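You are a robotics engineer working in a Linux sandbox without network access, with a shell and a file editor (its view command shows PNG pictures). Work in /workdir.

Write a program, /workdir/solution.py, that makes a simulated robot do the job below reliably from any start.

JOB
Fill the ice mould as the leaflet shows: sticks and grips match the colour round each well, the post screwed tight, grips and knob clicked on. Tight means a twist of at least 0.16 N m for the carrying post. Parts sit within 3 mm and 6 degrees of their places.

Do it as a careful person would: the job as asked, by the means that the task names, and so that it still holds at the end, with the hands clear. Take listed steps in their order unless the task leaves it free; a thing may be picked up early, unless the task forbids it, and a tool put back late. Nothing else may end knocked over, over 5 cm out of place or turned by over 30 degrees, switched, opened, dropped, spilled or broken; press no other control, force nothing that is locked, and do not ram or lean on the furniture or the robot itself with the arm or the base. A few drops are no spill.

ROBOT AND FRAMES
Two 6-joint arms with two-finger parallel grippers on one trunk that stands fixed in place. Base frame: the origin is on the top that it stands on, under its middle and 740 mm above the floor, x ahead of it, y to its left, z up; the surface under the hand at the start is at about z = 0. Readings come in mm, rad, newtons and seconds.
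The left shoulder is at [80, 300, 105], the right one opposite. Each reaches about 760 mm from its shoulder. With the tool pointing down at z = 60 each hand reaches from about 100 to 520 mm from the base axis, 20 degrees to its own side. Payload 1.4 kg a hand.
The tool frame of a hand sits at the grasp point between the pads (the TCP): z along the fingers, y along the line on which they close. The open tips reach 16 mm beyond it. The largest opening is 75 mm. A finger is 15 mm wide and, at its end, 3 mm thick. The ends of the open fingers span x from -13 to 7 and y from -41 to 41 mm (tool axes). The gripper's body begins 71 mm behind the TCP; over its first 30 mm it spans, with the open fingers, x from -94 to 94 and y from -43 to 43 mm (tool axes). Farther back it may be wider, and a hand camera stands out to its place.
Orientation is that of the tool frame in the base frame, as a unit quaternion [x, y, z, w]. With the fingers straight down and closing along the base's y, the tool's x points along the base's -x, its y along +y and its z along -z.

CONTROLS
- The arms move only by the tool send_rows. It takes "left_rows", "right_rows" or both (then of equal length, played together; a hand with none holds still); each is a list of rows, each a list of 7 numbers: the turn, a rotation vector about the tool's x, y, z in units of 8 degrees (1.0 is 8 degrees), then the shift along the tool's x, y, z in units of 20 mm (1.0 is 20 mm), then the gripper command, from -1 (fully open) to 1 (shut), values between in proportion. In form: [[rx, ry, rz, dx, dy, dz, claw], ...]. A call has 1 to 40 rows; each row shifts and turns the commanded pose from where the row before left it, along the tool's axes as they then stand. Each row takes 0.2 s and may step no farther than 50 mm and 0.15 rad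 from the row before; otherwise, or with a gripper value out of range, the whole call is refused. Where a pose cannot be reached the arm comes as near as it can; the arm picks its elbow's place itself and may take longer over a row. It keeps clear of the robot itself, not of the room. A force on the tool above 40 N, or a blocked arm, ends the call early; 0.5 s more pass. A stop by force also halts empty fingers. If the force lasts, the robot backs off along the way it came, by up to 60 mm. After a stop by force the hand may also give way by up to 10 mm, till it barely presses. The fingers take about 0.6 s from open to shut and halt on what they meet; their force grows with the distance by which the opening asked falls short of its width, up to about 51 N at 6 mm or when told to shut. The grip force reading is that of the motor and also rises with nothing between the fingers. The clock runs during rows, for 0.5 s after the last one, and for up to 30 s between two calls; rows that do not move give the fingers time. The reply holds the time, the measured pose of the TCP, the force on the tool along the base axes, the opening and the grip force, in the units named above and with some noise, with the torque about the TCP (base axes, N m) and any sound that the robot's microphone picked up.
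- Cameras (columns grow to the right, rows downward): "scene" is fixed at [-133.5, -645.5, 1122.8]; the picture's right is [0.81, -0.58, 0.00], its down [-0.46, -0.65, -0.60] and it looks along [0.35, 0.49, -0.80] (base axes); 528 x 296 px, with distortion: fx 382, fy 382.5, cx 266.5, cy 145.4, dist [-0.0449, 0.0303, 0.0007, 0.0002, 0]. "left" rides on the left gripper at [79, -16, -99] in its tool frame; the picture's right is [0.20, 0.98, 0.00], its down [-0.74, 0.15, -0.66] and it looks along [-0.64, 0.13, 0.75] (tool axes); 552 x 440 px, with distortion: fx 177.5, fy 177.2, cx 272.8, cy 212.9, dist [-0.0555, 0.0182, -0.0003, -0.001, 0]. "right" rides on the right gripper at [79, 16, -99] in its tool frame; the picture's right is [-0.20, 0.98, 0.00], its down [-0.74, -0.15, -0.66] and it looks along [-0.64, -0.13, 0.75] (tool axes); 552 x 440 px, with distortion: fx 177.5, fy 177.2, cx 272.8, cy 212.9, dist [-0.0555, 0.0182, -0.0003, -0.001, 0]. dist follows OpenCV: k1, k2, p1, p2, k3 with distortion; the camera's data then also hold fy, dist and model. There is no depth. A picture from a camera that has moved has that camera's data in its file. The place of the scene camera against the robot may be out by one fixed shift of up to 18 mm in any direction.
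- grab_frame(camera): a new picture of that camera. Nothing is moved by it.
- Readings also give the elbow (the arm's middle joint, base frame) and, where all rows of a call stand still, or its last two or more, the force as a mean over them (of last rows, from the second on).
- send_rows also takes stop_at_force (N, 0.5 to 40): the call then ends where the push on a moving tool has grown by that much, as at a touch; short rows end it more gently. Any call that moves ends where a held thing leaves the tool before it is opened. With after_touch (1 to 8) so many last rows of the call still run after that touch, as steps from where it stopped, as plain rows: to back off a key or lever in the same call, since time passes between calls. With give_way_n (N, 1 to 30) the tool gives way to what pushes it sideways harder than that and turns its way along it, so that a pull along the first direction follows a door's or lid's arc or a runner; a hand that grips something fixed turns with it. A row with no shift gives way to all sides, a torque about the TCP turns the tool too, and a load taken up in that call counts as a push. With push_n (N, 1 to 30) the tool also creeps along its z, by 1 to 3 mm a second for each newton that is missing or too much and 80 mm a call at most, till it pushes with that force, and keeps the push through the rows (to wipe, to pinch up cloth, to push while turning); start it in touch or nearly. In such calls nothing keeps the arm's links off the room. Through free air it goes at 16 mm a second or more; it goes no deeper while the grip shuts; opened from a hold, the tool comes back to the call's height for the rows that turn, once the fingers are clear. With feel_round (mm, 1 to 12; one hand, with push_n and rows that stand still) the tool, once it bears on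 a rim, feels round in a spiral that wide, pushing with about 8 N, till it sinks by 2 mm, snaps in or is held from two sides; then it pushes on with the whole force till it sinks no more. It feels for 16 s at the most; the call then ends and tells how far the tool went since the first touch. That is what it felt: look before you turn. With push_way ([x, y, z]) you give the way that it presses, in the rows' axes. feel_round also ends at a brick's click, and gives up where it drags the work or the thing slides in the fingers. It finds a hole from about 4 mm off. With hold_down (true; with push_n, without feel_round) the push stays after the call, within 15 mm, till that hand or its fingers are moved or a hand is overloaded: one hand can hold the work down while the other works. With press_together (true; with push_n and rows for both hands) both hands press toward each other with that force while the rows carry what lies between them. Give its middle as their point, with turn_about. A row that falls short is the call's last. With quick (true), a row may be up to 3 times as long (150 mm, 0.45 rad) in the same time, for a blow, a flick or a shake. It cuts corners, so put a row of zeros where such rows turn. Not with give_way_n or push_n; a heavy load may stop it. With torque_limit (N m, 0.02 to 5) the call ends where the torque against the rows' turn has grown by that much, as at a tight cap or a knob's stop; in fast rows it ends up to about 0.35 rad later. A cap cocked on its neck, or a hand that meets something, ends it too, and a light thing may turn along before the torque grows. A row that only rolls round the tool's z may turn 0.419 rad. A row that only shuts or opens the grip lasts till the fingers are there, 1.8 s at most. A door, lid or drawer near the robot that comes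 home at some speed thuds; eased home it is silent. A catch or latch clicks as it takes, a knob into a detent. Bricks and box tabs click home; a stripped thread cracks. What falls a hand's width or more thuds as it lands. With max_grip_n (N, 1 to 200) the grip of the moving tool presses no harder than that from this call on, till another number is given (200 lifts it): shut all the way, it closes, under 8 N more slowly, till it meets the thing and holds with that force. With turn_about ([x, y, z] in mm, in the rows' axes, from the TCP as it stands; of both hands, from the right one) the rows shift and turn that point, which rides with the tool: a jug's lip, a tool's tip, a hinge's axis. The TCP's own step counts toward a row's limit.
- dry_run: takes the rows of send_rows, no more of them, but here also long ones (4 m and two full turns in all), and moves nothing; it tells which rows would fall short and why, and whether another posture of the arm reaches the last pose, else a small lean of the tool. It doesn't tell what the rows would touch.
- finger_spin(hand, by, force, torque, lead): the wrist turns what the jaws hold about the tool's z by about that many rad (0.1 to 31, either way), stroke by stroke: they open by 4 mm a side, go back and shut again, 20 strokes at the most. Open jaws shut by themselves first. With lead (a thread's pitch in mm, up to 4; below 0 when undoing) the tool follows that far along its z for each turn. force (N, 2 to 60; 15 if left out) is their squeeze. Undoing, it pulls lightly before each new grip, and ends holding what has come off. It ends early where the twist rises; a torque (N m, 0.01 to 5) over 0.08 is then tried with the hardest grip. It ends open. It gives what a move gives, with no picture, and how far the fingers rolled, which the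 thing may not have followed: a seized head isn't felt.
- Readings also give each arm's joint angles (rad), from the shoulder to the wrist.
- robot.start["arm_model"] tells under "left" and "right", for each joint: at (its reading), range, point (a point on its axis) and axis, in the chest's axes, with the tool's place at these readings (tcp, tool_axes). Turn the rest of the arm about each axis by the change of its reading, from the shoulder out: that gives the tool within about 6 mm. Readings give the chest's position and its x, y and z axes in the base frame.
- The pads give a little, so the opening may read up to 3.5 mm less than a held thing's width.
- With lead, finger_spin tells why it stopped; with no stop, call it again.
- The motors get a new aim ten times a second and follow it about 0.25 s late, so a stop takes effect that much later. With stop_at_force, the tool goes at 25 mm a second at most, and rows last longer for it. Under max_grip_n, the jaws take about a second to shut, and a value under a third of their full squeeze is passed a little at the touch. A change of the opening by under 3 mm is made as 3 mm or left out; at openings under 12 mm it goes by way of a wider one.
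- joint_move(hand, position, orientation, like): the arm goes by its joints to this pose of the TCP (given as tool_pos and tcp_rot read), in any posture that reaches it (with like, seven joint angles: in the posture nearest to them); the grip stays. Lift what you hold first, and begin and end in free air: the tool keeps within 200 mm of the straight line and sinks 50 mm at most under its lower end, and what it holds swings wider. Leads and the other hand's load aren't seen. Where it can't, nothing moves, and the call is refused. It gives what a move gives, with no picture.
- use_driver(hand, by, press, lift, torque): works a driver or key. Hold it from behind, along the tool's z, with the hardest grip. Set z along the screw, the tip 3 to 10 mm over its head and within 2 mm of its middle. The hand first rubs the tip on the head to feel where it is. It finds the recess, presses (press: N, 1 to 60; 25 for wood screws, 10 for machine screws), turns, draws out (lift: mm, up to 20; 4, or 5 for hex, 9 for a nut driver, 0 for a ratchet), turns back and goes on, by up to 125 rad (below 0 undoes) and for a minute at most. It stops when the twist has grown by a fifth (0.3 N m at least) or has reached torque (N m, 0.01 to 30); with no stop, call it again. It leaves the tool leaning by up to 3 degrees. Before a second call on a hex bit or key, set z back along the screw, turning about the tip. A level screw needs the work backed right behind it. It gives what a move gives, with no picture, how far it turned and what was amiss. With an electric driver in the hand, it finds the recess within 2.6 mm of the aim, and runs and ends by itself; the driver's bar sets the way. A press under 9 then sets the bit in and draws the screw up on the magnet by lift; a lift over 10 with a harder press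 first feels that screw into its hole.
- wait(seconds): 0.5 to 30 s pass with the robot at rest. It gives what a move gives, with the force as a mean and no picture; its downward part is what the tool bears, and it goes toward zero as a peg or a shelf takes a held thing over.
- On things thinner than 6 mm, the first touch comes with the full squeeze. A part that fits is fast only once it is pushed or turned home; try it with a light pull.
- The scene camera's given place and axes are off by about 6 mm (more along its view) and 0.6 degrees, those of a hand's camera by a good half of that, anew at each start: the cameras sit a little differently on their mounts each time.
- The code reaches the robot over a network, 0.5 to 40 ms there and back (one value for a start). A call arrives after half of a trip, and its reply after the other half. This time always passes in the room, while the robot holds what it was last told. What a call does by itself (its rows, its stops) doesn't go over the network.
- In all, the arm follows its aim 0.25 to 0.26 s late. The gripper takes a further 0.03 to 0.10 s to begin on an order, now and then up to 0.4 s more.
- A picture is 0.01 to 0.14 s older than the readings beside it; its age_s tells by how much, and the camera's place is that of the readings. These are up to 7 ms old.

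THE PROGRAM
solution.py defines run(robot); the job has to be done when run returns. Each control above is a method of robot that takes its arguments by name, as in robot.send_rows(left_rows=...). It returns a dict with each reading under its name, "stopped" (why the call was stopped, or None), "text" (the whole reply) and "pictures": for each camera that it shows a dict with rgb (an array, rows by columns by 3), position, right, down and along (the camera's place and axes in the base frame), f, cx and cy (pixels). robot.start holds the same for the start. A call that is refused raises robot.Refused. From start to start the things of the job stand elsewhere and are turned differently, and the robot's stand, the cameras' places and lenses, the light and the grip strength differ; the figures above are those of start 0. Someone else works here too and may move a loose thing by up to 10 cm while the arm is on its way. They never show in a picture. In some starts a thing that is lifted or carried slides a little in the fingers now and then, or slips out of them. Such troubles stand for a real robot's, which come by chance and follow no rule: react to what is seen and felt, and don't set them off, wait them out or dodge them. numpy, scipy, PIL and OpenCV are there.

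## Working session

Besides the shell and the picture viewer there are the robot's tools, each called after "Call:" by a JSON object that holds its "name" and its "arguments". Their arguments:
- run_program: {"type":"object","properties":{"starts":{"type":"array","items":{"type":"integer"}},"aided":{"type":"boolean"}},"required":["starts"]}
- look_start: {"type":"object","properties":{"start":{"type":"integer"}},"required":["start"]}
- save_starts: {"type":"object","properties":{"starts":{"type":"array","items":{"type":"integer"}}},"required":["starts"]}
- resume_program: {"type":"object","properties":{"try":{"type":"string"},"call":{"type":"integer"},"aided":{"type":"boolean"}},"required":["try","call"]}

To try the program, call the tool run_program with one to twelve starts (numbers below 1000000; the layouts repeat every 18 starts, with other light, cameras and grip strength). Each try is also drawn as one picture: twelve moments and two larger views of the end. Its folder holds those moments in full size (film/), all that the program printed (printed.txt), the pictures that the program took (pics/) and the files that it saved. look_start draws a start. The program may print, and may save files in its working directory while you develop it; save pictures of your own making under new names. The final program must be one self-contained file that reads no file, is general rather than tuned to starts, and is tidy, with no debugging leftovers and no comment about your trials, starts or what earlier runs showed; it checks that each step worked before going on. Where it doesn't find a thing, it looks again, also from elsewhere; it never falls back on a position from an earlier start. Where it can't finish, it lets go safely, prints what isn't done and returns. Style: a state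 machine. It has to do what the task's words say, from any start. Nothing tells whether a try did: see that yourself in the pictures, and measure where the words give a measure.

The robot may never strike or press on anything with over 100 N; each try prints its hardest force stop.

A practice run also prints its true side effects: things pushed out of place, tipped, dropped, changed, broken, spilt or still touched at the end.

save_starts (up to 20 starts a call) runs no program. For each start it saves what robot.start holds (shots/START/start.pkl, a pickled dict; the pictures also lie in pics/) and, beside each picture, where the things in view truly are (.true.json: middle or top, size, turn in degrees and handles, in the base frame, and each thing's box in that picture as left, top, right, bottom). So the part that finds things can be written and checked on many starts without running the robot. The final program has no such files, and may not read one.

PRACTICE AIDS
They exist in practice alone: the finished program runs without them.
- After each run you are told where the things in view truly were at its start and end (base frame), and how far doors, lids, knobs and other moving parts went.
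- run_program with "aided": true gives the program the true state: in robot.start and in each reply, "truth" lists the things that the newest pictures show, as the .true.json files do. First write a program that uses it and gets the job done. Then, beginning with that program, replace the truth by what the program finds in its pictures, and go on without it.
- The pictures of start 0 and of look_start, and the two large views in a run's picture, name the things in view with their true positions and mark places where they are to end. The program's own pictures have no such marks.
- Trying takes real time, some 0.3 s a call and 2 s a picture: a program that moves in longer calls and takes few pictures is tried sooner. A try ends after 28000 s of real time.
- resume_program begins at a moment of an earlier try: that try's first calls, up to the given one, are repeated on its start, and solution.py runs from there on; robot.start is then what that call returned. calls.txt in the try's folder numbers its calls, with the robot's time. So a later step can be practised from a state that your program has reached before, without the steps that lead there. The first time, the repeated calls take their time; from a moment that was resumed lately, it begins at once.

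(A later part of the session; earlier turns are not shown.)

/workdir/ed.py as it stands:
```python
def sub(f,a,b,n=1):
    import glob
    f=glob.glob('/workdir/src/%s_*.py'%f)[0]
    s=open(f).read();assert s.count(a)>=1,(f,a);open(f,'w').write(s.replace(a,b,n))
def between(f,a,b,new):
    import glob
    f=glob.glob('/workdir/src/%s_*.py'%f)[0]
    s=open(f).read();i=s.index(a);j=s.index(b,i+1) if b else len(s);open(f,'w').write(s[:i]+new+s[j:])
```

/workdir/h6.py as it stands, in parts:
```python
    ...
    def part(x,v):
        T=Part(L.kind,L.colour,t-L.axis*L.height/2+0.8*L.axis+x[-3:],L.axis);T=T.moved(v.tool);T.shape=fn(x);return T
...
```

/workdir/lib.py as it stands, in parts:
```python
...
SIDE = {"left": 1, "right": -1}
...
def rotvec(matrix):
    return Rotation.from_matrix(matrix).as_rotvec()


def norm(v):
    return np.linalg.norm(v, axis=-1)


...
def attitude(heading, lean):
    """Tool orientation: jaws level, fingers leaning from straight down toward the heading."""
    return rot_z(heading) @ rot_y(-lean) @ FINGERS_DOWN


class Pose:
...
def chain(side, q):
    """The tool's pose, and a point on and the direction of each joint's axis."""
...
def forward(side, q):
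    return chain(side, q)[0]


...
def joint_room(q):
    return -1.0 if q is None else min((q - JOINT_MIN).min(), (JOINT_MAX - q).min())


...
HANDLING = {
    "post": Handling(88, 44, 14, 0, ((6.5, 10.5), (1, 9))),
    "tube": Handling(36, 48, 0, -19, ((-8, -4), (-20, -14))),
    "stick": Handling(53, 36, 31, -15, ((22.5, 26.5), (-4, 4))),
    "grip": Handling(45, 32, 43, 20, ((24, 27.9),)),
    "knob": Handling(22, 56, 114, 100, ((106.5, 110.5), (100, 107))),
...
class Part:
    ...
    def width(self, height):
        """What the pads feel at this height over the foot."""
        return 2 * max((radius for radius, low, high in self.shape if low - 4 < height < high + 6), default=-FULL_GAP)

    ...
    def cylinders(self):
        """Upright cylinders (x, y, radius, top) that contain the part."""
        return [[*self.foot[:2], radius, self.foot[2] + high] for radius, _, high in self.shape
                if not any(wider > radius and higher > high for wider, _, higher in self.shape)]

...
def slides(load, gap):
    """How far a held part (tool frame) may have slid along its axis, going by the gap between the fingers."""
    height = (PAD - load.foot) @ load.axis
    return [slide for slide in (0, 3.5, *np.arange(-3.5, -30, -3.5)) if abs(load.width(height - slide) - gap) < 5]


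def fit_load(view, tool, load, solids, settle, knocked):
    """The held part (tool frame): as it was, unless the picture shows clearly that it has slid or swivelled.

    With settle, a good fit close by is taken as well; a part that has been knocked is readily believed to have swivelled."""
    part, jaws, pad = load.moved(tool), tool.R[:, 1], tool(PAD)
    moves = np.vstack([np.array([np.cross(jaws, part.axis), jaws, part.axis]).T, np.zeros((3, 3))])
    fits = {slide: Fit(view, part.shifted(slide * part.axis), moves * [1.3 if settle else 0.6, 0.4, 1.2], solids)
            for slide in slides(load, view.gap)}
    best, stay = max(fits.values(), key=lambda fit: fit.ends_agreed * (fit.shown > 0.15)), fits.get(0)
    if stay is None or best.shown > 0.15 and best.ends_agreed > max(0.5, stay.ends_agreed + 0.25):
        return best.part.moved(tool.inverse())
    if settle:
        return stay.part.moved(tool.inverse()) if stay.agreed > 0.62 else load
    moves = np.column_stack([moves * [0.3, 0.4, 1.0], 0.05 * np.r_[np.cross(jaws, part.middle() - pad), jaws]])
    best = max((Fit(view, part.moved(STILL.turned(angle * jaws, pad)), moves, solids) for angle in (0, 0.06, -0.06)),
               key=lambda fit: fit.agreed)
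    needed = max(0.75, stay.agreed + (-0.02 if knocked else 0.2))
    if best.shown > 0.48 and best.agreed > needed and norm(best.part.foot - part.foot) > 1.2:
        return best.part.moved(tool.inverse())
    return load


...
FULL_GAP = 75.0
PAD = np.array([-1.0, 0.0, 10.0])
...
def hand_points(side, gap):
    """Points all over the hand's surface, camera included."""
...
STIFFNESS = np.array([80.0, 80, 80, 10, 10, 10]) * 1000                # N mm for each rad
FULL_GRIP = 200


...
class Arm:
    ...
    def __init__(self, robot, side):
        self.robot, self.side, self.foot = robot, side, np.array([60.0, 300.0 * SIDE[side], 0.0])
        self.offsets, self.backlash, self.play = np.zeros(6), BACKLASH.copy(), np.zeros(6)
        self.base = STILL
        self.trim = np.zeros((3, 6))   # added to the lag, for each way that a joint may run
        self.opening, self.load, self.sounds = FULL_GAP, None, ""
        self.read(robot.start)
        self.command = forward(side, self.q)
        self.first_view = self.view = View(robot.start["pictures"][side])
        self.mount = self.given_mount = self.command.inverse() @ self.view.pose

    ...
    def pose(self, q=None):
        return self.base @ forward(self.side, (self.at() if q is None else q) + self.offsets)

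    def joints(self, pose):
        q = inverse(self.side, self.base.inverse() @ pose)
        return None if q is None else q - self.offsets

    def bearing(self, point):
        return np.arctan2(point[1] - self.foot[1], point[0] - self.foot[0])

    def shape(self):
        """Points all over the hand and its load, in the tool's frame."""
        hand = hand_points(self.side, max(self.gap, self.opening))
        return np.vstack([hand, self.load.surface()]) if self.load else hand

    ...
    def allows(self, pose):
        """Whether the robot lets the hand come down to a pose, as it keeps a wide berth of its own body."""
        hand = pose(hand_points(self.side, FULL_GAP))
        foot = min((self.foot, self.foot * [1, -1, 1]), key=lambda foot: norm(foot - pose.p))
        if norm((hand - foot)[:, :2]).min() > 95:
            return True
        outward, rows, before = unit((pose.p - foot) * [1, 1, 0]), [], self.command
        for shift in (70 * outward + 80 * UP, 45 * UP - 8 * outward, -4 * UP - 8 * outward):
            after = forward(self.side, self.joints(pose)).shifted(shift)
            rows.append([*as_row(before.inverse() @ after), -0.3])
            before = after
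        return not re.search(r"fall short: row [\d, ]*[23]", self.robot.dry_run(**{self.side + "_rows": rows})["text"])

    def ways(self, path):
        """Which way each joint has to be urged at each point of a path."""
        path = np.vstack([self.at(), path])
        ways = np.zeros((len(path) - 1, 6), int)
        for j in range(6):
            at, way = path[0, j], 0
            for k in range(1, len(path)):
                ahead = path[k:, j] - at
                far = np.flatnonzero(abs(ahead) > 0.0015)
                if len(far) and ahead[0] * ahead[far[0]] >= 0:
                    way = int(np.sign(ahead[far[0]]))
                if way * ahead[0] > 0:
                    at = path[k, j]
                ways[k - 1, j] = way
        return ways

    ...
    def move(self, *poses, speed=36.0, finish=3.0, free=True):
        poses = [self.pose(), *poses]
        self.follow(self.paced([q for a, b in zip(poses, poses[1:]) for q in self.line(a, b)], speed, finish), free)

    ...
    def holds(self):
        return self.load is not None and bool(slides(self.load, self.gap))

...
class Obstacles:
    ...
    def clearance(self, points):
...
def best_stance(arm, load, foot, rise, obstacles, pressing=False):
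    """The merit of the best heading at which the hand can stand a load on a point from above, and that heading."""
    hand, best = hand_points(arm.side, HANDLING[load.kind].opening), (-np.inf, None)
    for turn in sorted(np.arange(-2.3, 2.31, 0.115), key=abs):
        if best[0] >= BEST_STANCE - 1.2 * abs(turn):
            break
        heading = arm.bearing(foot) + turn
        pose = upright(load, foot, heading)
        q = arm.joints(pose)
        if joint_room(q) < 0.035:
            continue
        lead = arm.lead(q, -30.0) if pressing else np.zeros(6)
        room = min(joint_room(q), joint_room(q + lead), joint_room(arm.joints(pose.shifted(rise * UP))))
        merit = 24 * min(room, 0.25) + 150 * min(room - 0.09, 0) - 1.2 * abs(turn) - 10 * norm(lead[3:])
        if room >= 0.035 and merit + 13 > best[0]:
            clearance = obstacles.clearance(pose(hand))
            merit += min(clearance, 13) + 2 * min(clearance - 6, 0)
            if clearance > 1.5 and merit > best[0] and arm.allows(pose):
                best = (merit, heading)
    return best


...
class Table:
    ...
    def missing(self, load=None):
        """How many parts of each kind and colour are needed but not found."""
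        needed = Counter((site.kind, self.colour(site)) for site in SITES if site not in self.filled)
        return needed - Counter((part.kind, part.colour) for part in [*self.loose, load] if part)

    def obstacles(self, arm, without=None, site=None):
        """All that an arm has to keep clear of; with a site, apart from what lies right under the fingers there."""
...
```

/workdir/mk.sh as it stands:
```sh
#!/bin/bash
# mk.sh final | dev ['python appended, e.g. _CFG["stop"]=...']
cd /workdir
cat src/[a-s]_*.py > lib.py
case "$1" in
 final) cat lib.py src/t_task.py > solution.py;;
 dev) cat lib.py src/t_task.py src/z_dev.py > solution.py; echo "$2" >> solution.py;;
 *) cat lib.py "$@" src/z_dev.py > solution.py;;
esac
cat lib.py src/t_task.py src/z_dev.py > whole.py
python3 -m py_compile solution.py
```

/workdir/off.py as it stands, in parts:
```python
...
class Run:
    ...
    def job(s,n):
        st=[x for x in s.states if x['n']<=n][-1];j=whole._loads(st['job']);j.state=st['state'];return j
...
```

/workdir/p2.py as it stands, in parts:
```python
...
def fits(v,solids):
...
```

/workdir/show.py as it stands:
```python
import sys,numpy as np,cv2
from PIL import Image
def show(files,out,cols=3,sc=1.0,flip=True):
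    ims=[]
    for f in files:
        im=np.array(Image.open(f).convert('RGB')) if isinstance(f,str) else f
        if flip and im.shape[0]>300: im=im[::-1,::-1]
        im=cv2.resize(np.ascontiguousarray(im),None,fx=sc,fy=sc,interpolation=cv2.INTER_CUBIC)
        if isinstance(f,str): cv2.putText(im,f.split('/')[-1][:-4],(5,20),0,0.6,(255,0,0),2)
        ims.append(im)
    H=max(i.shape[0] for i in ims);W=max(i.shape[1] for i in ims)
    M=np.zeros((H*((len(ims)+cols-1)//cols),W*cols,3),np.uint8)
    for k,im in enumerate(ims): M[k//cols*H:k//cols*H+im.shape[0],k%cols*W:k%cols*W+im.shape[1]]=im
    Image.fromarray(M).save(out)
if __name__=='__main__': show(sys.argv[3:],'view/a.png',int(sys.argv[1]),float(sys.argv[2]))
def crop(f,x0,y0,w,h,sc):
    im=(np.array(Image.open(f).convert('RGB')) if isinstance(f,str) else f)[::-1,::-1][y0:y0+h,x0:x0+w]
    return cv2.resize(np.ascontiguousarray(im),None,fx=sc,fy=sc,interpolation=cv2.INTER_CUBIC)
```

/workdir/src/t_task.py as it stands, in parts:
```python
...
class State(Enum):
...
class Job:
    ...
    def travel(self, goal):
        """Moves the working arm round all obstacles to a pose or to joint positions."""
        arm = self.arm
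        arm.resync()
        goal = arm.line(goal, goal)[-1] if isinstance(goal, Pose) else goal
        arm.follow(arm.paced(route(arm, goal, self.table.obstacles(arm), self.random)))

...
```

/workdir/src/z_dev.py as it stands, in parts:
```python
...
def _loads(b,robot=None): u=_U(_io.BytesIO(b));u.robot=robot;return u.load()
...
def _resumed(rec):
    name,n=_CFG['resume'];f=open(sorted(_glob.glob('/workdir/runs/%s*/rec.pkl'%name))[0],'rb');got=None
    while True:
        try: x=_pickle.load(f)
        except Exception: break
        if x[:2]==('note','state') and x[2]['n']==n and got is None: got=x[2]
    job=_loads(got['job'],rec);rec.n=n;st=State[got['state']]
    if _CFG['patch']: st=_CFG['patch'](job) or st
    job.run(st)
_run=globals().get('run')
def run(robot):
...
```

```bash
cd /workdir && cp -r src src_024 && python3 - <<'E'
from ed import *
sub('e','''        self.opening, self.load, self.sounds = FULL_GAP, None, ""
''','''        self.opening, self.load, self.sounds = FULL_GAP, None, ""
        self.mishaps = []              # the hand's poses when something went wrong
''')
sub('e','''        if norm((hand - foot)[:, :2]).min() > 95:
            return True''','''        if norm((hand - foot)[:, :2]).min() > 95 and self.joints(pose)[2] < FOLDED:
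            return True''')
sub('e','''FULL_GRIP = 200
''','''FOLDED = 2.45                                                          # an elbow that brings the wrist near the body
FULL_GRIP = 200
''')
sub('e','''    def ways(self, path):''','''    def doubt(self, pose):
        """How often something has gone wrong with the hand at about this pose, or over it."""
        return sum(norm((pose.p - other.p) * [1, 1, 0.3]) < 28 and norm(rotvec(pose.R @ other.R.T)) < 0.2 for other in self.mishaps)

    def ways(self, path):''')
sub('f','''            clearance = obstacles.clearance(pose(hand))
            merit += min(clearance, 13) + 2 * min(clearance - 6, 0)
''','''            clearance, sight = obstacles.clearance(pose(hand)), obstacles.clearance(pose(sight_line))
            merit += min(clearance, 13) + 2 * min(clearance - 6, 0) + 0.25 * np.clip(sight - 5, -12, 0) - 5 * arm.doubt(pose)
''')
sub('f','''    hand, best = hand_points(arm.side, HANDLING[load.kind].opening), (-np.inf, None)
''','''    hand, best = hand_points(arm.side, HANDLING[load.kind].opening), (-np.inf, None)
    sight_line = np.linspace(PAD, arm.mount.p, 16)[4:]
''')
sub('t','''        arm = self.arm
        if arm.load and not arm.holds():
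            self.lost_at''','''        arm = self.arm
        arm.mishaps.append(arm.pose())
        if arm.load and not arm.holds():
            self.lost_at''')
sub('c','''    return [slide for slide in (0, 3.5, *np.arange(-3.5, -30, -3.5)) if abs(load.width(height - slide) - gap) < 5]''',
'''    back = np.arange(3.5, max(height - HANDLING[load.kind].grasp, 0) + 4, 3.5)
    return [slide for slide in (0, *back, *np.arange(-3.5, -30, -3.5)) if abs(load.width(height - slide) - gap) < 5]''')
sub('c','''fit.ends_agreed * (fit.shown > 0.15)), fits.get(0)
    if stay is None or best.shown > 0.15 and''','''fit.ends_agreed * (fit.shown > 0.33)), fits.get(0)
    if stay is None or best.shown > 0.33 and''')
sub('z','''    job=_loads(got['job'],rec);rec.n=n;st=State[got['state']]
''','''    job=_loads(got['job'],rec);rec.n=n;st=State[got['state']]
    for a in job.arms.values(): a.__dict__.setdefault('mishaps',[])
    for k,v in dict(spot=job.move.part.foot if job.move.part else None,unchecked=None).items(): job.__dict__.setdefault(k,v)
''')
E
./mk.sh dev '_CFG["stop"]=lambda j,s:j.robot.t>1500 or j.troubles>10'
cat > q_fold.py <<'E'
from off import *
names=sorted(d.split('/')[1] for d in glob.glob('runs/02[34]*/log.txt'))
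Q=[]
for name in names:
    R=Run(name)
    for n,c in R.calls.items():
        if c[0]=='send_rows' and 'max_grip_n' in c[1]:
            h='left' if 'left_rows' in c[1] else 'right';q=R.q(n,h);p=forward(h,q);hand=p(hand_points(h,75.));foot=np.array([60,300*SIDE[h],0])
            Q.append([*q,norm((hand-foot)[:,:2]).min(),norm((chain(h,q)[1][4]-foot)[:2]),chain(h,q)[1][4][2]])
Q=np.array(Q);print(len(Q),np.percentile(Q[:,2],[50,75,90,95,99,100]));print(Q[np.argsort(-Q[:,2])][:40:2])
q=np.array([0.59,-0.67,2.70,0.53,1.97,0.47]);print(chain('left',q)[1]-[60,300,0])
E
python3 q_fold.py; sed -n 80,140p mock.py
```

```text
1434 [1.54 2.   2.4  2.48 2.54 2.74]
[[  0.59  -0.78   2.74   0.53   2.08   0.64  85.97 129.05 195.8 ]
 [  0.69  -0.59   2.71   0.36   1.93   0.35  95.29 157.99 188.26]
 [  0.64  -0.74   2.71   0.58   2.17   0.74  90.31 132.44 198.67]
 [  0.66  -0.57   2.62   0.48   1.83   0.39 100.2  164.41 205.25]
 [  0.68  -0.66   2.57   0.82   1.77   0.55  81.86 138.56 219.09]
 [ -0.43  -0.66   2.57   0.83   1.85   0.68  97.28 139.01 220.96]
 [  0.67  -0.58   2.55   0.99   1.7    0.47  60.39 136.76 213.12]
 [ -0.27  -0.71   2.54   1.1    1.71   0.55  63.02 114.57 227.56]
 [  0.1   -0.58   2.54   1.12   1.64   0.4   49.   129.36 214.53]
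 [  0.11  -0.69   2.54   0.94   1.78   0.65  85.9  129.75 230.54]
 [  0.85  -0.48   2.53   0.58   1.66   0.1   75.53 178.82 213.76]
 [  0.57  -0.72   2.53   0.73   1.94   0.44  84.09 140.28 241.52]
 [  0.57  -0.71   2.53   0.73   1.93   0.44  84.1  141.04 241.01]
 [  0.58  -0.7    2.53   0.73   1.94   0.45  85.72 142.64 239.95]
 [  0.12  -0.61   2.52   0.94   1.77   0.52  72.18 141.37 224.23]
 [  0.56  -0.47   2.52   0.54   1.52  -0.01  79.56 184.42 216.36]
 [  0.    -0.53   2.52   0.67   1.73   0.38  92.09 168.69 221.86]
 [  0.36  -0.5    2.52   0.62   1.69   0.27  86.68 175.58 219.57]
 [  0.37  -0.67   2.52   1.09   1.72   0.64  68.68 122.22 230.2 ]
 [  0.17  -0.58   2.52   0.89   1.7    0.44  70.76 148.16 224.64]]
[[   0.      0.    105.  ]
 [  16.62  -11.13  105.  ]
 [-119.61   80.08  311.93]
 [  84.98  -56.9   257.12]
 [ 118.76  -79.52  195.29]
 [ 118.76  -79.52  195.29]]
        if not free and heading<s.heading: turned[0]+=s.heading-heading
        R.tz=.4 if turned[0]>25 and not free else 0;_swing(s,load,foot,heading,free)
    Job.swing=swing
    state=State.START
    while state:
        t=time.process_time();t0=R.t
        if state==State.PICK: R.width=job.move.part.width(HANDLING[job.move.part.kind].grasp)
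        if state==State.SCREW: R.width=27
        try: new=getattr(job,state.name.lower())()
        except Trouble as e:
            print('   TROUBLE',state.name,e);job.troubles+=1;new=State.RECOVER if job.troubles<4 else State.FINISH
        c=cpu.setdefault(state.name,[0,0]);c[0]+=time.process_time()-t;c[1]+=R.t-t0
        if state==State.CHOOSE and new==State.PICK:
            m=job.move;log.append('%s%s%s:%d/%d'%(m.part.kind[:2],m.side[0].upper(),m.site.well if m.site else '>',m.merit,np.degrees(np.arccos(-m.grasp.R[2,2]))))
        state=new
    print(n,shift,'sim %.0f cpu %.0f calls %d pics %d'%(R.t,sum(c[0] for c in cpu.values()),R.calls,R.pics),'dry',getattr(R,'dry',0),'margins',dict(MARG),'minvis',[(v,s.kind,s.well) for v,s in sorted(vis,key=lambda t:t[0])[:2]],'\n   ',' '.join(log))
    if verbose: print({k:np.round(v,1).tolist() for k,v in cpu.items()})
_fo=Arm.follow;Arm.follow=lambda s,p,free=True,push=0:_fo(s,p,free)
_swing=Job.swing;_route=route
if __name__=='__main__':
    for a in sys.argv[1:]:
        a=[int(x) for x in a.split(',')];play(a[0],tuple(a[1:]) or (0,0),len(sys.argv)==2)
```

```bash
cd /workdir && python3 - <<'E'
from ed import *
sub('e','''[:, :2]).min() > 95 and''','''[:, :2]).min() > 105 and''')
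E
./mk.sh dev '_CFG["stop"]=lambda j,s:j.robot.t>560 or j.troubles>10;_CFG["resume"]=("024_start113",169)'; export OMP_NUM_THREADS=1; (python3 mock.py 5 7 > /tmp/m0 2>&1 & python3 mock.py 0 1 > /tmp/m1 2>&1; wait); cat /tmp/m0 /tmp/m1
```

```text
The mould is filled.
5 (0, 0) sim 677 cpu 7 calls 275 pics 164 dry 26 margins {} minvis [(94, 'stick', 5), (94, 'grip', 0)] 
    poRNone:18/21 tuL5:14/17 tuL4:15/13 tuL0:15/13 tuL3:17/25 tuL1:17/25 tuL2:18/25 stL5:17/25 stL4:18/21 stL0:18/21 stL3:18/21 stL1:18/21 stL2:18/21 grR0:16/21 grR1:17/21 grR5:17/21 grR2:17/21 grR4:17/21 grR3:17/21 knRNone:16/25
The mould is filled.
7 (0, 0) sim 668 cpu 7 calls 266 pics 163 dry 24 margins {} minvis [(88, 'stick', 5), (95, 'stick', 5)] 
    poRNone:18/21 tuR5:16/13 tuL4:8/45 tuL0:16/33 tuL3:16/29 tuL1:17/25 tuL2:18/25 stL5:14/41 stL4:14/37 stL0:18/21 stL3:18/21 stL1:18/21 stL2:18/21 grR0:17/21 grR1:17/21 grR5:17/21 grR2:17/21 grR4:17/21 grR3:17/21 knRNone:17/21
The mould is filled.
0 (0, 0) sim 658 cpu 7 calls 270 pics 163 dry 23 margins {} minvis [(98, 'stick', 5), (100, 'grip', 0)] 
    poRNone:18/21 tuL5:14/13 tuL4:16/13 tuL0:16/29 tuL3:16/25 tuL1:17/25 tuL2:18/25 stL5:18/21 stL4:18/21 stL0:18/21 stL3:18/21 stL1:18/21 stL2:18/21 grR0:17/21 grR1:17/21 grR5:17/21 grR2:17/21 grR4:17/21 grR3:17/21 knRNone:16/21
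The mould is filled.
1 (0, 0) sim 682 cpu 8 calls 262 pics 163 dry 197 margins {} minvis [(98, 'stick', 5), (104, 'stick', 5)] 
    poRNone:18/21 tuL5:16/13 tuL4:17/13 tuL0:11/1 tuL3:16/25 tuL1:17/25 tuL2:18/25 stL5:18/21 stL4:18/21 stL0:18/21 stL3:18/21 stL1:18/21 stL2:18/21 grR0:17/17 grR1:17/21 grR5:16/9 grR2:17/21 grR4:17/21 grR3:17/21 knRNone:17/21
```

Call:
{"name": "resume_program", "arguments": {"try": "024_start113", "call": 169}}

```text
start 113: the program ran to its end; ended at 565 s after 227 calls; force stops 0; side effects: im stick2 is still touched; picture: runs/025_start113/film.png
truly, at the start (base frame, mm): freezer block middle [373.0, -7.0, 22.0], turned -98.0 degrees; mould tube middle [259.0, 368.0, 29.0], turned -94.0 degrees; cucumber stick middle [383.0, 208.0, 34.0], turned -94.0 degrees; mould tube middle [254.0, 293.0, 29.0], turned -94.0 degrees; carrot stick middle [394.0, 358.0, 34.0], turned -94.0 degrees; mould tube middle [248.0, 219.0, 29.0], turned -94.0 degrees; beetroot stick middle [448.0, 279.0, 34.0], turned -94.0 degrees; mould tube middle [319.0, 364.0, 29.0], turned -94.0 degrees; cucumber stick middle [454.0, 353.0, 34.0], turned -94.0 degrees; mould tube middle [314.0, 289.0, 29.0], turned -94.0 degrees; carrot stick middle [443.0, 204.0, 34.0], turned -94.0 degrees; mould tube middle [308.0, 214.0, 29.0], turned -94.0 degrees; beetroot stick middle [388.0, 283.0, 34.0], turned -94.0 degrees; carrying post middle [423.0, -226.0, 61.0], turned -91.0 degrees; carrying knob middle [420.0, -321.0, 20.0], turned -91.0 degrees; green grip middle [301.0, -273.0, 29.0], turned -91.0 degrees
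truly, at the end (base frame, mm): freezer block middle [373.0, -7.0, 22.0], turned -98.0 degrees; mould tube middle [432.0, 17.0, 35.0], turned 139.0 degrees; cucumber stick middle [362.0, -70.0, 44.0], turned -95.0 degrees; mould tube middle [423.0, -46.0, 35.0], turned -135.0 degrees; carrot stick middle [421.0, -46.0, 44.0], turned -133.0 degrees; mould tube middle [363.0, -70.0, 35.0], turned -25.0 degrees; beetroot stick middle [448.0, 279.0, 75.0], turned -94.0 degrees; mould tube middle [322.0, 33.0, 35.0], turned -150.0 degrees; cucumber stick middle [454.0, 353.0, 34.0], turned -94.0 degrees; mould tube middle [314.0, -31.0, 35.0], turned -75.0 degrees; carrot stick middle [443.0, 204.0, 34.0], turned -94.0 degrees; mould tube middle [382.0, 56.0, 35.0], turned -171.0 degrees; beetroot stick middle [431.0, 17.0, 44.0], turned -148.0 degrees; carrying post middle [373.0, -7.0, 85.0], turned -58.0 degrees; carrying knob middle [420.0, -321.0, 20.0], turned -91.0 degrees; green grip middle [301.0, -273.0, 29.0], turned -91.0 degrees

real 564 s, cpu 17 s, 396 calls, sim 564 s
```

```bash
cd /workdir && grep -n -A22 "PICK right post" runs/022_start44/log.txt | head -40 | cut -c1-170; ./mk.sh dev '_CFG["stop"]=lambda j,s:j.robot.t>330 or j.troubles>10 or s is State.SCREW;_CFG["resume"]=("022_start44",71)'
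```

```text
58:#64 t=97 PICK right post at [ 443.64 -363.4     4.55] -> Site(kind='post', well=None) merit 19 lean 22
59-      fit[pick] post shown 1.00 agreed 0.86 moved [-1.12 -0.15  1.  ]
60-      fit[pick] post shown 1.00 agreed 0.75 moved [0.15 0.2  1.24]
61-      #70 jaws (0,) gap 26.9 moved [ 0.27  0.12 -0.08] F [1.  0.1 5. ] T [-0.08  0.19 -0.11]
62-   #71 send_rows: stopped in row 5 (right hand): the held thing left the tool; the commanded pose is now the measured one ['stopped in row 5 (right hand): the held thi
63-PICK: the right arm was held up: stopped in row 5 (right hand): the held thing left the tool; the commanded pose is now the measured one
64-#71 t=107 RECOVER 
65-      #72 follow* err [0.38 0.22 1.58] rot 8 F [-8.5  1.5 -6.9] T [-0.02 -0.15  0.  ] gap 9.9
66-      load moved along -17.5 across -0.2 y -2.1 pivot 0.0
67-#73 t=109 CARRY 
68-#75 t=112 ALIGN 
69-      load moved along -16.4 across -0.9 y 0.2 pivot 0.0
70-      #76 sight dblock [0.17 0.1  0.59] tilt [ 0. -2.] offset [-3.23 -0.28 18.13] true-seen [-2.04 -1.28  3.28] tilt 6
71-#76 t=112 CARRY 
72-#78 t=115 ALIGN 
73-      load moved along -1.4 across 9.5 y -1.0 pivot -4.7
74-      #79 sight dblock [ 0.91 -0.66  0.55] tilt [0. 1.] offset [ 6.14  8.87 34.48] true-seen [-10.68  -3.8    3.97] tilt 6
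75-#79 t=115 CARRY 
76-#81 t=118 ALIGN 
77-      load moved along 0.5 across -1.0 y 0.1 pivot 0.0
78-      #82 sight dblock [-0.42  0.36  0.5 ] tilt [ 0. -1.] offset [ 0.63 -1.03 36.42] true-seen [-6.06 -1.75  5.08] tilt 2
79-      load moved along 0.8 across -0.7 y 0.1 pivot -0.0
80-      #84 sight dblock [-0.16 -0.23  0.47] tilt [-2. -2.] offset [-0.78 -2.06 20.4 ] true-seen [-4.28 -0.53  5.14] tilt 1
```

Call:
{"name": "resume_program", "arguments": {"try": "022_start44", "call": 71}}

```text
start 44: the program ran to its end; ended at 315 s after 142 calls; force stops 0; side effects: none; picture: runs/026_start44/film.png
truly, at the start (base frame, mm): freezer block middle [393.0, -128.0, 22.0], turned -89.0 degrees; mould tube middle [262.0, 185.0, 29.0], turned -90.0 degrees; cucumber stick middle [397.0, 35.0, 34.0], turned -90.0 degrees; carrot stick middle [397.0, 185.0, 34.0], turned -90.0 degrees; mould tube middle [262.0, 35.0, 29.0], turned -90.0 degrees; beetroot stick middle [457.0, 110.0, 34.0], turned -90.0 degrees; mould tube middle [322.0, 185.0, 29.0], turned -90.0 degrees; cucumber stick middle [457.0, 185.0, 34.0], turned -90.0 degrees; mould tube middle [322.0, 110.0, 29.0], turned -90.0 degrees; carrot stick middle [457.0, 35.0, 34.0], turned -90.0 degrees; mould tube middle [322.0, 35.0, 29.0], turned -90.0 degrees; beetroot stick middle [397.0, 110.0, 34.0], turned -90.0 degrees; carrying post middle [442.0, -358.0, 61.0], turned -86.0 degrees; carrying knob middle [448.0, -453.0, 20.0], turned -86.0 degrees; green grip middle [325.0, -416.0, 29.0], turned -86.0 degrees; orange grip middle [271.0, -495.0, 29.0], turned -86.0 degrees
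truly, at the end (base frame, mm): freezer block middle [393.0, -128.0, 22.0], turned -89.0 degrees; mould tube middle [262.0, 185.0, 29.0], turned -90.0 degrees; cucumber stick middle [397.0, 35.0, 34.0], turned -90.0 degrees; mould tube middle [262.0, 110.0, 29.0], turned -90.0 degrees; carrot stick middle [397.0, 185.0, 34.0], turned -90.0 degrees; mould tube middle [262.0, 35.0, 29.0], turned -90.0 degrees; beetroot stick middle [457.0, 110.0, 34.0], turned -90.0 degrees; mould tube middle [322.0, 185.0, 29.0], turned -90.0 degrees; cucumber stick middle [457.0, 185.0, 34.0], turned -90.0 degrees; mould tube middle [322.0, 110.0, 29.0], turned -90.0 degrees; carrot stick middle [457.0, 35.0, 34.0], turned -90.0 degrees; mould tube middle [322.0, 35.0, 29.0], turned -90.0 degrees; beetroot stick middle [397.0, 110.0, 34.0], turned -90.0 degrees; carrying post middle [391.0, -340.0, 23.0], turned -113.0 degrees; carrying knob middle [448.0, -453.0, 20.0], turned -86.0 degrees; green grip middle [325.0, -416.0, 29.0], turned -86.0 degrees
PICK: the post isn't where it was
SURVEY: not found: post
SURVEY: not found: post
SURVEY: the left arm has no place to look from
SURVEY: not found: post
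SURVEY: not found: post
SURVEY: the left arm has no place to look from
SURVEY: not found: post
SURVEY: not found: post
SURVEY: the left arm has no place to look from
real 325 s, cpu 31 s, 213 calls, sim 315 s
```

```bash
cd /workdir && head -30 runs/026_start44/log.txt | cut -c1-200; sed -n 66,80p runs/026_start44/calls.txt | cut -c1-200
```

```text
#71 t=0 RECOVER 
#71 t=0 STAND 
      #72 follow* err [ 0.55 -0.45  4.63] rot 3 F [ 4.8 -0.3  4.2] T [-0.01  0.17  0.02] gap 9.9
      #73 jaws (44,) gap 43.9 moved [ 0.56 -0.02  0.21] F [ 1.3 -0.5  0.7] T [0.06 0.03 0.02]
      #74 follow* err [ 1.72 -0.1   1.95] rot 2 F [-8.3  2.2 -5.8] T [-0.01 -0.13  0.01] gap 43.9
#74 t=111 PICK right post at [ 450.12 -364.47    5.55] -> Site(kind='post', well=None) merit 16 lean 14
      fit[pick] post shown 1.00 agreed 0.21 moved [ 2.34 -1.69 -0.05]
PICK: the post isn't where it was
#77 t=114 RECOVER 
      #78 follow* err [ 1.54 -0.43  1.15] rot 4 F [-9.8  1.9 -7.4] T [-0.01 -0.15 -0.03] gap 43.9
      #79 jaws (44,) gap 43.9 moved [-0.05 -0.02  0.07] F [-10.6   2.5  -6.6] T [-0.02 -0.14 -0.01]
#79 t=116 SURVEY 
SURVEY: not found: post
#94 t=137 RECOVER 
      #95 follow* err [-0.16  0.34 -0.62] rot 2 F [-5.9 -1.9 -4.5] T [ 0.05 -0.14 -0.04] gap 43.9
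      #96 jaws (44,) gap 43.9 moved [-0.26 -0.08  0.18] F [-5.2 -1.5 -4.8] T [ 0.05 -0.12  0.  ]
#96 t=141 SURVEY 
      #104 follow err [-5.32  3.19  1.15] rot 22 F [-7.1  2.2 -4.3] T [ 0.09 -0.01  0.11] gap 43.9
SURVEY: not found: post
#111 t=163 RECOVER 
      #112 follow* err [0.45 0.01 0.4 ] rot 2 F [-8.7  7.6 -6.7] T [-0.07 -0.1  -0.01] gap 43.9
      #113 jaws (44,) gap 43.9 moved [-0.19  0.15 -0.02] F [-8.8  6.5 -6.2] T [-0.08 -0.12  0.01]
#113 t=166 SURVEY 
      #115 follow err [ 3.66 -3.14 -0.73] rot 13 F [ 3.  -1.9  4. ] T [ 0.04 -0.07  0.13] gap 43.9
SURVEY: the left arm has no place to look from
#121 t=180 RECOVER 
      #122 follow* err [-0.25  0.55  0.24] rot 4 F [-6.   1.6 -5.7] T [-0.03 -0.12  0.05] gap 75.1
      #123 jaws (75.0,) gap 75.1 moved [-0.43  0.14  0.3 ] F [-6.4  1.  -6.4] T [-0.06 -0.13  0.11]
#123 t=182 SURVEY 
SURVEY: not found: post
66 101.5 s send_rows
67 101.5 s grab_frame
68 103.3 s send_rows
69 103.4 s grab_frame
70 104.9 s send_rows
71 107.0 s send_rows
72 108.1 s send_rows
73 109.5 s send_rows
74 111.0 s send_rows
75 111.8 s joint_move
76 113.6 s send_rows
77 113.6 s grab_frame
78 115.5 s send_rows
79 116.3 s send_rows
80 117.2 s joint_move
```

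View /workdir/runs/026_start44/film.png

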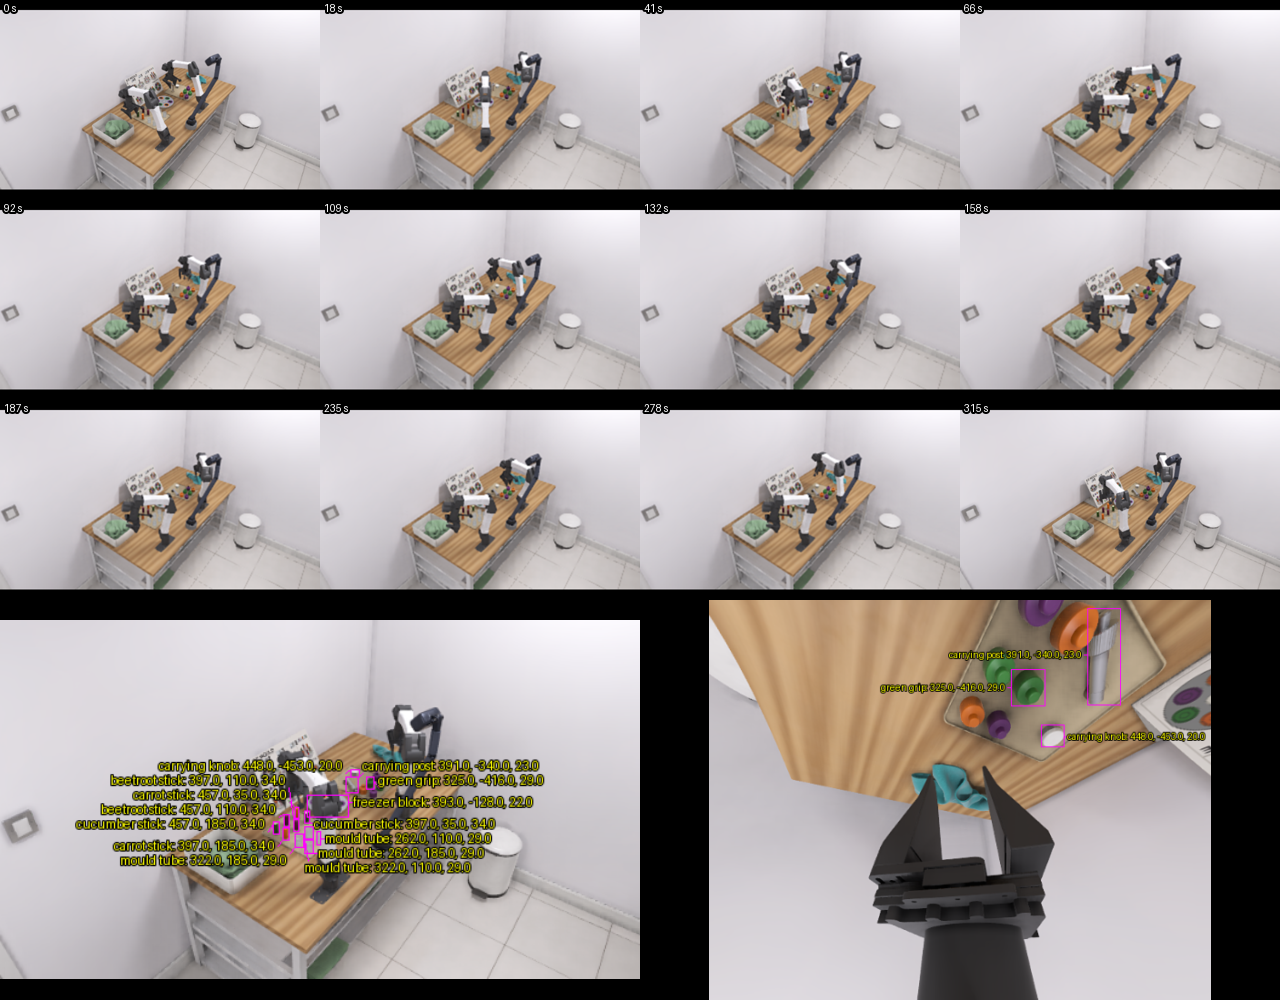

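```bash
cd /workdir && grep -H "left the tool" runs/*/log.txt | grep send_rows | cut -c6-110; for r in 019_start1 021_start1 022_start37; do echo == $r; grep -m1 -B3 -A16 "left the tool\|along -1[68]" runs/$r/log.txt | cut -c1-150; done
```

```text
019_start1/log.txt:   #66 send_rows: stopped in row 5 (right hand): the held thing left the tool; the com
019_start4/log.txt:   #53 send_rows: stopped in row 5 (right hand): the held thing left the tool; the com
022_start44/log.txt:   #71 send_rows: stopped in row 5 (right hand): the held thing left the tool; the co
== 019_start1
      fit[pick] post shown 1.00 agreed 0.85 moved [0.16 0.26 0.88]
      fit[pick] post shown 1.00 agreed 0.71 moved [ 2.11 -0.6   0.34]
      #65 jaws (0,) gap 26.9 moved [ 0.04  0.06 -0.22] F [-1.  -1.9  5.2] T [0.07 0.09 0.1 ]
   #66 send_rows: stopped in row 5 (right hand): the held thing left the tool; the commanded pose is now the measured one ['stopped in row 5 (right ha
PICK: the right arm was held up: stopped in row 5 (right hand): the held thing left the tool; the commanded pose is now the measured one
#66 t=124 RECOVER 
      #67 jaws (26.9,) gap 26.9 moved [ 0.  -0.3  0. ] F [0.2 1.  1.3] T [ 0.   -0.03  0.04]
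      #68 follow* err [1.07 0.39 1.11] rot 4 F [-6.6  0.9 -5. ] T [ 0.03 -0.16 -0.04] gap 26.9
#69 t=128 SURVEY 
SURVEY: not found: post
#79 t=146 RECOVER 
      #80 follow* err [0.2  0.52 0.57] rot 5 F [-6.5 -4.2 -6.5] T [ 0.04 -0.07  0.01] gap 26.9
#80 t=149 SURVEY 
SURVEY: not found: post
#90 t=172 RECOVER 
      #91 follow* err [-0.3   0.24  2.27] rot 12 F [-6.  -8.4 -9.4] T [ 0.1  -0.07  0.01] gap 26.9
#91 t=174 SURVEY 
      #95 follow err [-8.11  7.45 -0.75] rot 37 F [-3.7  5.1 -3.4] T [ 0.    0.14 -0.06] gap 75.1
      #99 follow err [ 4.72  1.14 -1.31] rot 15 F [4.8 2.  2.2] T [ 0.02 -0.12  0.05] gap 75.1
      fit[drop_gone] orange stick shown 1.00 agreed 0.31 moved [0.57 2.05 0.5 ]
== 021_start1
      #318 sight dblock [ 1.02 -1.7   1.03] tilt [ 5. -1.] offset [-4.04 14.22 47.55] true-seen [0.68 0.16 0.68] tilt 3
      #320 sight dblock [-0.79  0.83 -0.18] tilt [ 7. -2.] offset [-0.44  2.06 35.16] true-seen [-0.53  0.82  1.45] tilt 1
      #322 sight dblock [1.05 0.52 0.01] tilt [ 5. -3.] offset [-1.83  0.74 37.62] true-seen [-0.76  1.62  1.72] tilt 1
      load moved along -16.5 across -0.1 y -0.3
      #324 sight dblock [ 0.03 -0.18 -0.05] tilt [ 4. -3.] offset [-0.88  1.43 20.13] true-seen [-0.23  1.54 18.2 ] tilt 1
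#324 t=211 CARRY 
#324 t=211 SET_DOWN 
      #343 follow* err [-1.02 -0.68 -0.79] rot 13 F [0.6 0.  3.7] T [ 0.11  0.16 -0.09] gap 20.1
      #344 jaws (36,) gap 36.0 moved [-0.1  -0.18  0.01] F [1.4 0.6 3.6] T [ 0.11  0.15 -0.05]
      #345 follow* err [1.24 0.03 0.43] rot 2 F [-3.7  1.  -5. ] T [ 0.   -0.15  0.02] gap 36.0
#349 t=221 PICK left orange stick at [242.23 282.2    5.83] -> Site(kind='stick', well=5) merit 17 lean 22
      fit[pick] orange stick shown 1.00 agreed 0.68 moved [ 0.93  1.15 -0.1 ]
      fit[pick] orange stick shown 1.00 agreed 0.84 moved [ 0.06 -0.37 -0.25]
      #355 jaws (0,) gap 20.1 moved [ 0.06  0.19 -0.03] F [-0.7 -1.6  4.4] T [0.06 0.13 0.09]
      #356 follow* err [ 0.48 -0.03  1.5 ] rot 14 F [-0.9  0.6 -4.1] T [-0.02 -0.14  0.02] gap 20.1
      load moved along -0.6 across -1.2 y -0.2
      load [18.75 -0.15 58.73] [-0.37 -0.   -0.93]
#357 t=228 CARRY 
#359 t=233 ALIGN 
      #360 sight dblock [-0.26 -0.58  1.11] tilt [ 6. -4.] offset [-1.41  0.66 49.81] true-seen [-0.3   1.62  0.55] tilt 0
== 022_start37
      load [ 8.72  0.15 43.96] [-0.3   0.   -0.95]
#290 t=343 CARRY 
#292 t=349 ALIGN 
      load moved along -18.0 across -0.1 y -0.2 pivot -0.0
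      #293 sight dblock [ 0.12 -0.08 -0.52] tilt [ 6. -5.] offset [-2.58  2.    0.49] true-seen [ 0.63  0.66 16.5 ] tilt 1
#293 t=349 CARRY 
#295 t=352 ALIGN 
      #296 sight dblock [ 0.77 -1.17  0.82] tilt [ 2. -2.] offset [-1.41  0.81 19.4 ] true-seen [ 1.04  0.31 16.96] tilt 0
      #297 follow err [-1.6   1.55  3.37] rot 5 F [ 8.2 -8.5  3.6] T [0.05 0.17 0.04] gap 32.2
      #298 sight dblock [0.11 0.59 0.58] tilt [1. 2.] offset [-1.06  1.61  9.41] true-seen [ 1.08 -0.61 17.  ] tilt 1
      #300 sight dblock [-0.25  0.11  0.39] tilt [1. 1.] offset [0.28 0.77 7.25] true-seen [ 1.52 -0.37 17.38] tilt 0
#300 t=355 LOWER 
      #302 follow* err [ 1.07 -0.31  4.34] rot 9 F [ 7.8 -8.4  3.6] T [ 0.07  0.14 -0.05] gap 32.2
      #303 sight dblock [-0.17 -0.    0.31] tilt [2. 1.] offset [ 1.3  -2.8  -3.53] true-seen [ 1.15  0.48 17.27] tilt 0
      ROCK tube
      #304 follow* err [-0.16 -1.71  1.21] rot 9 F [-7.3 10.3 -4. ] T [-0.11 -0.06 -0.11] gap 32.2
      #305 sight dblock [0.64 0.19 0.29] tilt [ 2. -3.] offset [-0.93 -3.62 -6.42] true-seen [-0.15  1.1  17.38] tilt 0
      #306 follow* err [-1.27  1.11 -0.25] rot 7 F [  7.2 -11.2   3.5] T [0.14 0.07 0.07] gap 32.2
TRIAL tube attempt 0 off 1.8 o 0.3 RELEASE
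#306 t=363 RELEASE 
```

```bash
cd /workdir && cat > q_slip.py <<'E'
from off import *
for name,n in (('019_start1',66),('019_start4',53),('022_start44',71)):
    R=Run(name);print(name)
    for k in range(n-1,n+4):
        c=R.calls[k];r=c[2]
        if 'right_tool_pos' in r:
            tr=[(t['centre'],t.get('tilt'),t.get('foot_top_z')) for t in r.get('truth') or [] if 'post' in t['name']]
            print(' ',k,c[0],len(c[1].get('right_rows',[])),r['time'],r['right_tool_pos'],r['right_finger_gap'],r['right_finger_force'],r.get('heard'),tr)
    print([np.round(x,2).tolist() for x in R.calls[n][1]['right_rows']])
    print(R.calls[n][2]['text'][:400])
E
python3 q_slip.py; grep -m1 -A14 "left the tool" runs/019_start4/log.txt | cut -c1-150
```

```text
019_start1
  65 send_rows 1 122.1 [347.4, -286.8, 97.7] 26.9 52.7 None [([351.0, -287.0, 61.0], 0, [4.0, 118.0])]
  66 send_rows 5 124.2 [351.0, -286.9, 138.0] 10.9 53.9 None [([354.0, -287.0, 75.0], 1, [18.0, 132.0])]
  67 send_rows 1 125.3 [351.0, -287.1, 138.0] 26.9 0.1 None [([301.0, -273.0, 34.0], 82, [8.0, 59.0])]
  68 send_rows 5 126.8 [352.0, -288.7, 184.4] 26.9 0.0 None [([301.0, -273.0, 34.0], 82, [8.0, 59.0])]
  69 joint_move 0 127.6 [351.7, -288.3, 184.5] 26.9 0.1 None [([301.0, -273.0, 34.0], 82, [8.0, 59.0])]
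[[-0.13, -0.28, -0.05, -0.35, -0.06, -1.26, 1.0], [0.0, 0.0, -0.0, -0.12, -0.01, -0.53, 1.0], [0.04, 0.27, -0.01, -0.1, -0.01, -0.27, 1.0], [0.0, 0.0, -0.0, -0.09, -0.01, -0.42, 1.0], [0.0, 0.0, 0.0, 0.0, 0.0, 0.0, 1.0]]
time: 124.2
left_tool_pos: [195.4, 456.6, 218.6]
left_tcp_rot: [-0.415, 0.902, 0.053, 0.105]
left_contact_force: [-0.3, -0.8, 0.0]
left_torque: [-0.03, 0.01, 0.0]
left_finger_gap: 75.1
left_finger_force: 0.1
left_joint angles: [-0.85, -0.222, 0.0, 1.625, 1.503, 1.583, 0.01]
left_elbow: [34.9, 271.0, 363.0]
right_tool_pos: [351.0, -286.9, 138.0]
right_tcp_rot: [0.049, 0.992, -0.009, 0.118]
right_co
019_start4
  52 send_rows 1 89.7 [435.8, -337.3, 98.2] 26.8 56.1 None [([439.0, -337.0, 61.0], 0, [4.0, 118.0])]
  53 send_rows 5 92.0 [439.3, -337.3, 141.9] 0.0 42.1 None [([438.0, -337.0, 61.0], 0, [4.0, 118.0])]
  54 send_rows 5 93.5 [439.8, -337.5, 186.0] 0.0 42.5 None [([439.0, -337.0, 61.0], 0, [4.0, 118.0])]
  55 joint_move 0 94.2 [439.3, -337.3, 186.1] 0.0 42.3 None [([439.0, -337.0, 61.0], 0, [4.0, 118.0])]
  56 send_rows 1 95.1 [439.3, -337.5, 186.1] 40.0 0.0 None [([439.0, -337.0, 61.0], 0, [4.0, 118.0])]
[[-0.01, -0.42, 0.06, -0.78, 0.12, -1.63, 1.0], [0.0, -0.0, -0.0, -0.19, 0.03, -0.51, 1.0], [0.01, 0.34, 0.02, -0.01, -0.01, 0.07, 1.0], [-0.0, 0.0, 0.0, -0.15, 0.02, -0.4, 1.0], [0.0, 0.0, 0.0, 0.0, 0.0, 0.0, 1.0]]
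time: 92.0
left_tool_pos: [213.9, 481.3, 219.6]
left_tcp_rot: [-0.375, 0.911, 0.08, 0.154]
left_contact_force: [0.3, -0.1, 0.7]
left_torque: [-0.02, -0.01, -0.01]
left_finger_gap: 74.9
left_finger_force: 0.0
left_joint angles: [-0.85, -0.213, 0.0, 1.628, 1.377, 1.576, -0.07]
left_elbow: [36.0, 273.0, 363.0]
right_tool_pos: [439.3, -337.3, 141.9]
right_tcp_rot: [0.065, 0.98, 0.013, 0.19]
right_cont
022_start44
  70 send_rows 1 104.9 [439.1, -358.4, 93.2] 26.9 57.5 None [([442.0, -359.0, 61.0], 1, [4.0, 118.0])]
  71 send_rows 5 107.0 [444.1, -358.2, 135.5] 9.9 57.1 None [([444.0, -361.0, 75.0], 6, [17.0, 134.0])]
  72 send_rows 5 108.6 [444.4, -357.8, 182.2] 9.9 56.5 None [([445.0, -361.0, 122.0], 7, [63.0, 180.0])]
  74 joint_move 0 109.5 [443.9, -357.8, 182.2] 9.9 56.5 None [([444.0, -360.0, 122.0], 7, [63.0, 180.0])]
[[0.09, -0.46, 0.06, -0.65, 0.02, -1.65, 1.0], [0.0, -0.0, -0.0, -0.17, -0.0, -0.52, 1.0], [-0.0, 0.37, -0.0, 0.03, -0.0, 0.14, 1.0], [-0.0, 0.0, 0.0, -0.13, -0.0, -0.4, 1.0], [0.0, 0.0, 0.0, 0.0, 0.0, 0.0, 1.0]]
time: 107.0
left_tool_pos: [205.2, 466.7, 211.2]
left_tcp_rot: [-0.41, 0.901, 0.059, 0.124]
left_contact_force: [0.9, -0.7, -0.9]
left_torque: [-0.02, 0.03, -0.01]
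left_finger_gap: 75.1
left_finger_force: 0.0
left_joint angles: [-0.85, -0.218, 0.0, 1.658, 1.426, 1.578, 0.003]
left_elbow: [36.0, 271.9, 362.8]
right_tool_pos: [444.1, -358.2, 135.5]
right_tcp_rot: [0.069, 0.983, -0.015, 0.17]
right_c
   #53 send_rows: stopped in row 5 (right hand): the held thing left the tool; the commanded pose is now the measured one ['stopped in row 5 (right ha
PICK: the right arm was held up: stopped in row 5 (right hand): the held thing left the tool; the commanded pose is now the measured one
#53 t=92 RECOVER 
      #54 follow* err [ 0.49  0.1  -1.67] rot 0 F [-7.8  0.8 -6.7] T [-0.03 -0.13 -0.02] gap 0.0
      #56 jaws (40,) gap 40.0 moved [-0.   -0.16  0.  ] F [-1.6  1.  -0.5] T [ 0.04 -0.03 -0.02]
#56 t=95 SURVEY 
      purple stick [441.98 162.21   3.43]
      purple stick [382.22 166.73   4.03]
      green stick [446.39 236.82   4.72]
      green stick [374.98  92.99   4.57]
      orange stick [434.68  88.3    4.18]
      orange stick [389.31 241.8    4.25]
      tube [301.82  97.34   3.27]
      tube [313.51 247.24   3.84]
      tube [307.14 172.07   4.9 ]
```

```bash
cd /workdir && cat > q_vp.py <<'E'
from off import *
R=Run('026_start44')
print([(k,R.calls[k][0]) for k in range(113,123)])
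j=R.job(121);arm=j.arm;print(j.state,arm.side,j.table.block.centre,j.table.missing())
foci=np.array([j.table.block.centre+[-10,260,0]]);spread=120
ob=j.table.obstacles(arm);print(ob.cylinders[:16])
rnd=np.random.default_rng(1);shape=arm.shape();n=0;C=[]
for _ in range(400):
    place = rnd.uniform([130, foci[:, 1].min() - 1.5 * spread, 110], [440, foci[:, 1].max() + 1.5 * spread, 250])
    pose = Pose(place, attitude(arm.bearing(place) + rnd.uniform(-1.0, 1.0), rnd.uniform(0.0, 0.5)))
    if joint_room(arm.joints(pose))>=.12: C.append(ob.clearance(pose(shape)))
print(len(C),(np.array(C)>26).sum())
E
python3 q_vp.py
```

```text
[(113, 'send_rows'), (114, 'joint_move'), (115, 'send_rows'), (116, 'joint_move'), (117, 'send_rows'), (118, 'grab_frame'), (119, 'joint_move'), (120, 'send_rows'), (121, 'grab_frame'), (122, 'send_rows')]
RECOVER left [ 394.7  -131.29   30.  ] Counter({('post', None): 1})
[[     60.       300.        60.       115.  ]
 [     60.       300.        38.       180.  ]
 [     60.      -300.        70.       500.  ]
 [    210.      -470.       140.       500.  ]
 [      0.         0.        60.       600.  ]
 [-100000.         0.    100000.       600.  ]
 [ 100519.7      207.92  100000.        60.  ]
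 [ 100554.7      242.92  100000.       600.  ]
 [    564.7   100252.92  100000.       100.  ]
 [    206.54 -100571.71  100000.       100.  ]
 [    394.7    99993.71  100000.       118.  ]
 [ -99730.3     -131.29  100000.       118.  ]
 [    394.7  -100256.29  100000.       118.  ]
 [    394.7     -131.29     101.        30.  ]
 [    394.7     -131.29       5.        45.  ]
 [    458.08      32.75      10.7       64.8 ]]
218 86
```

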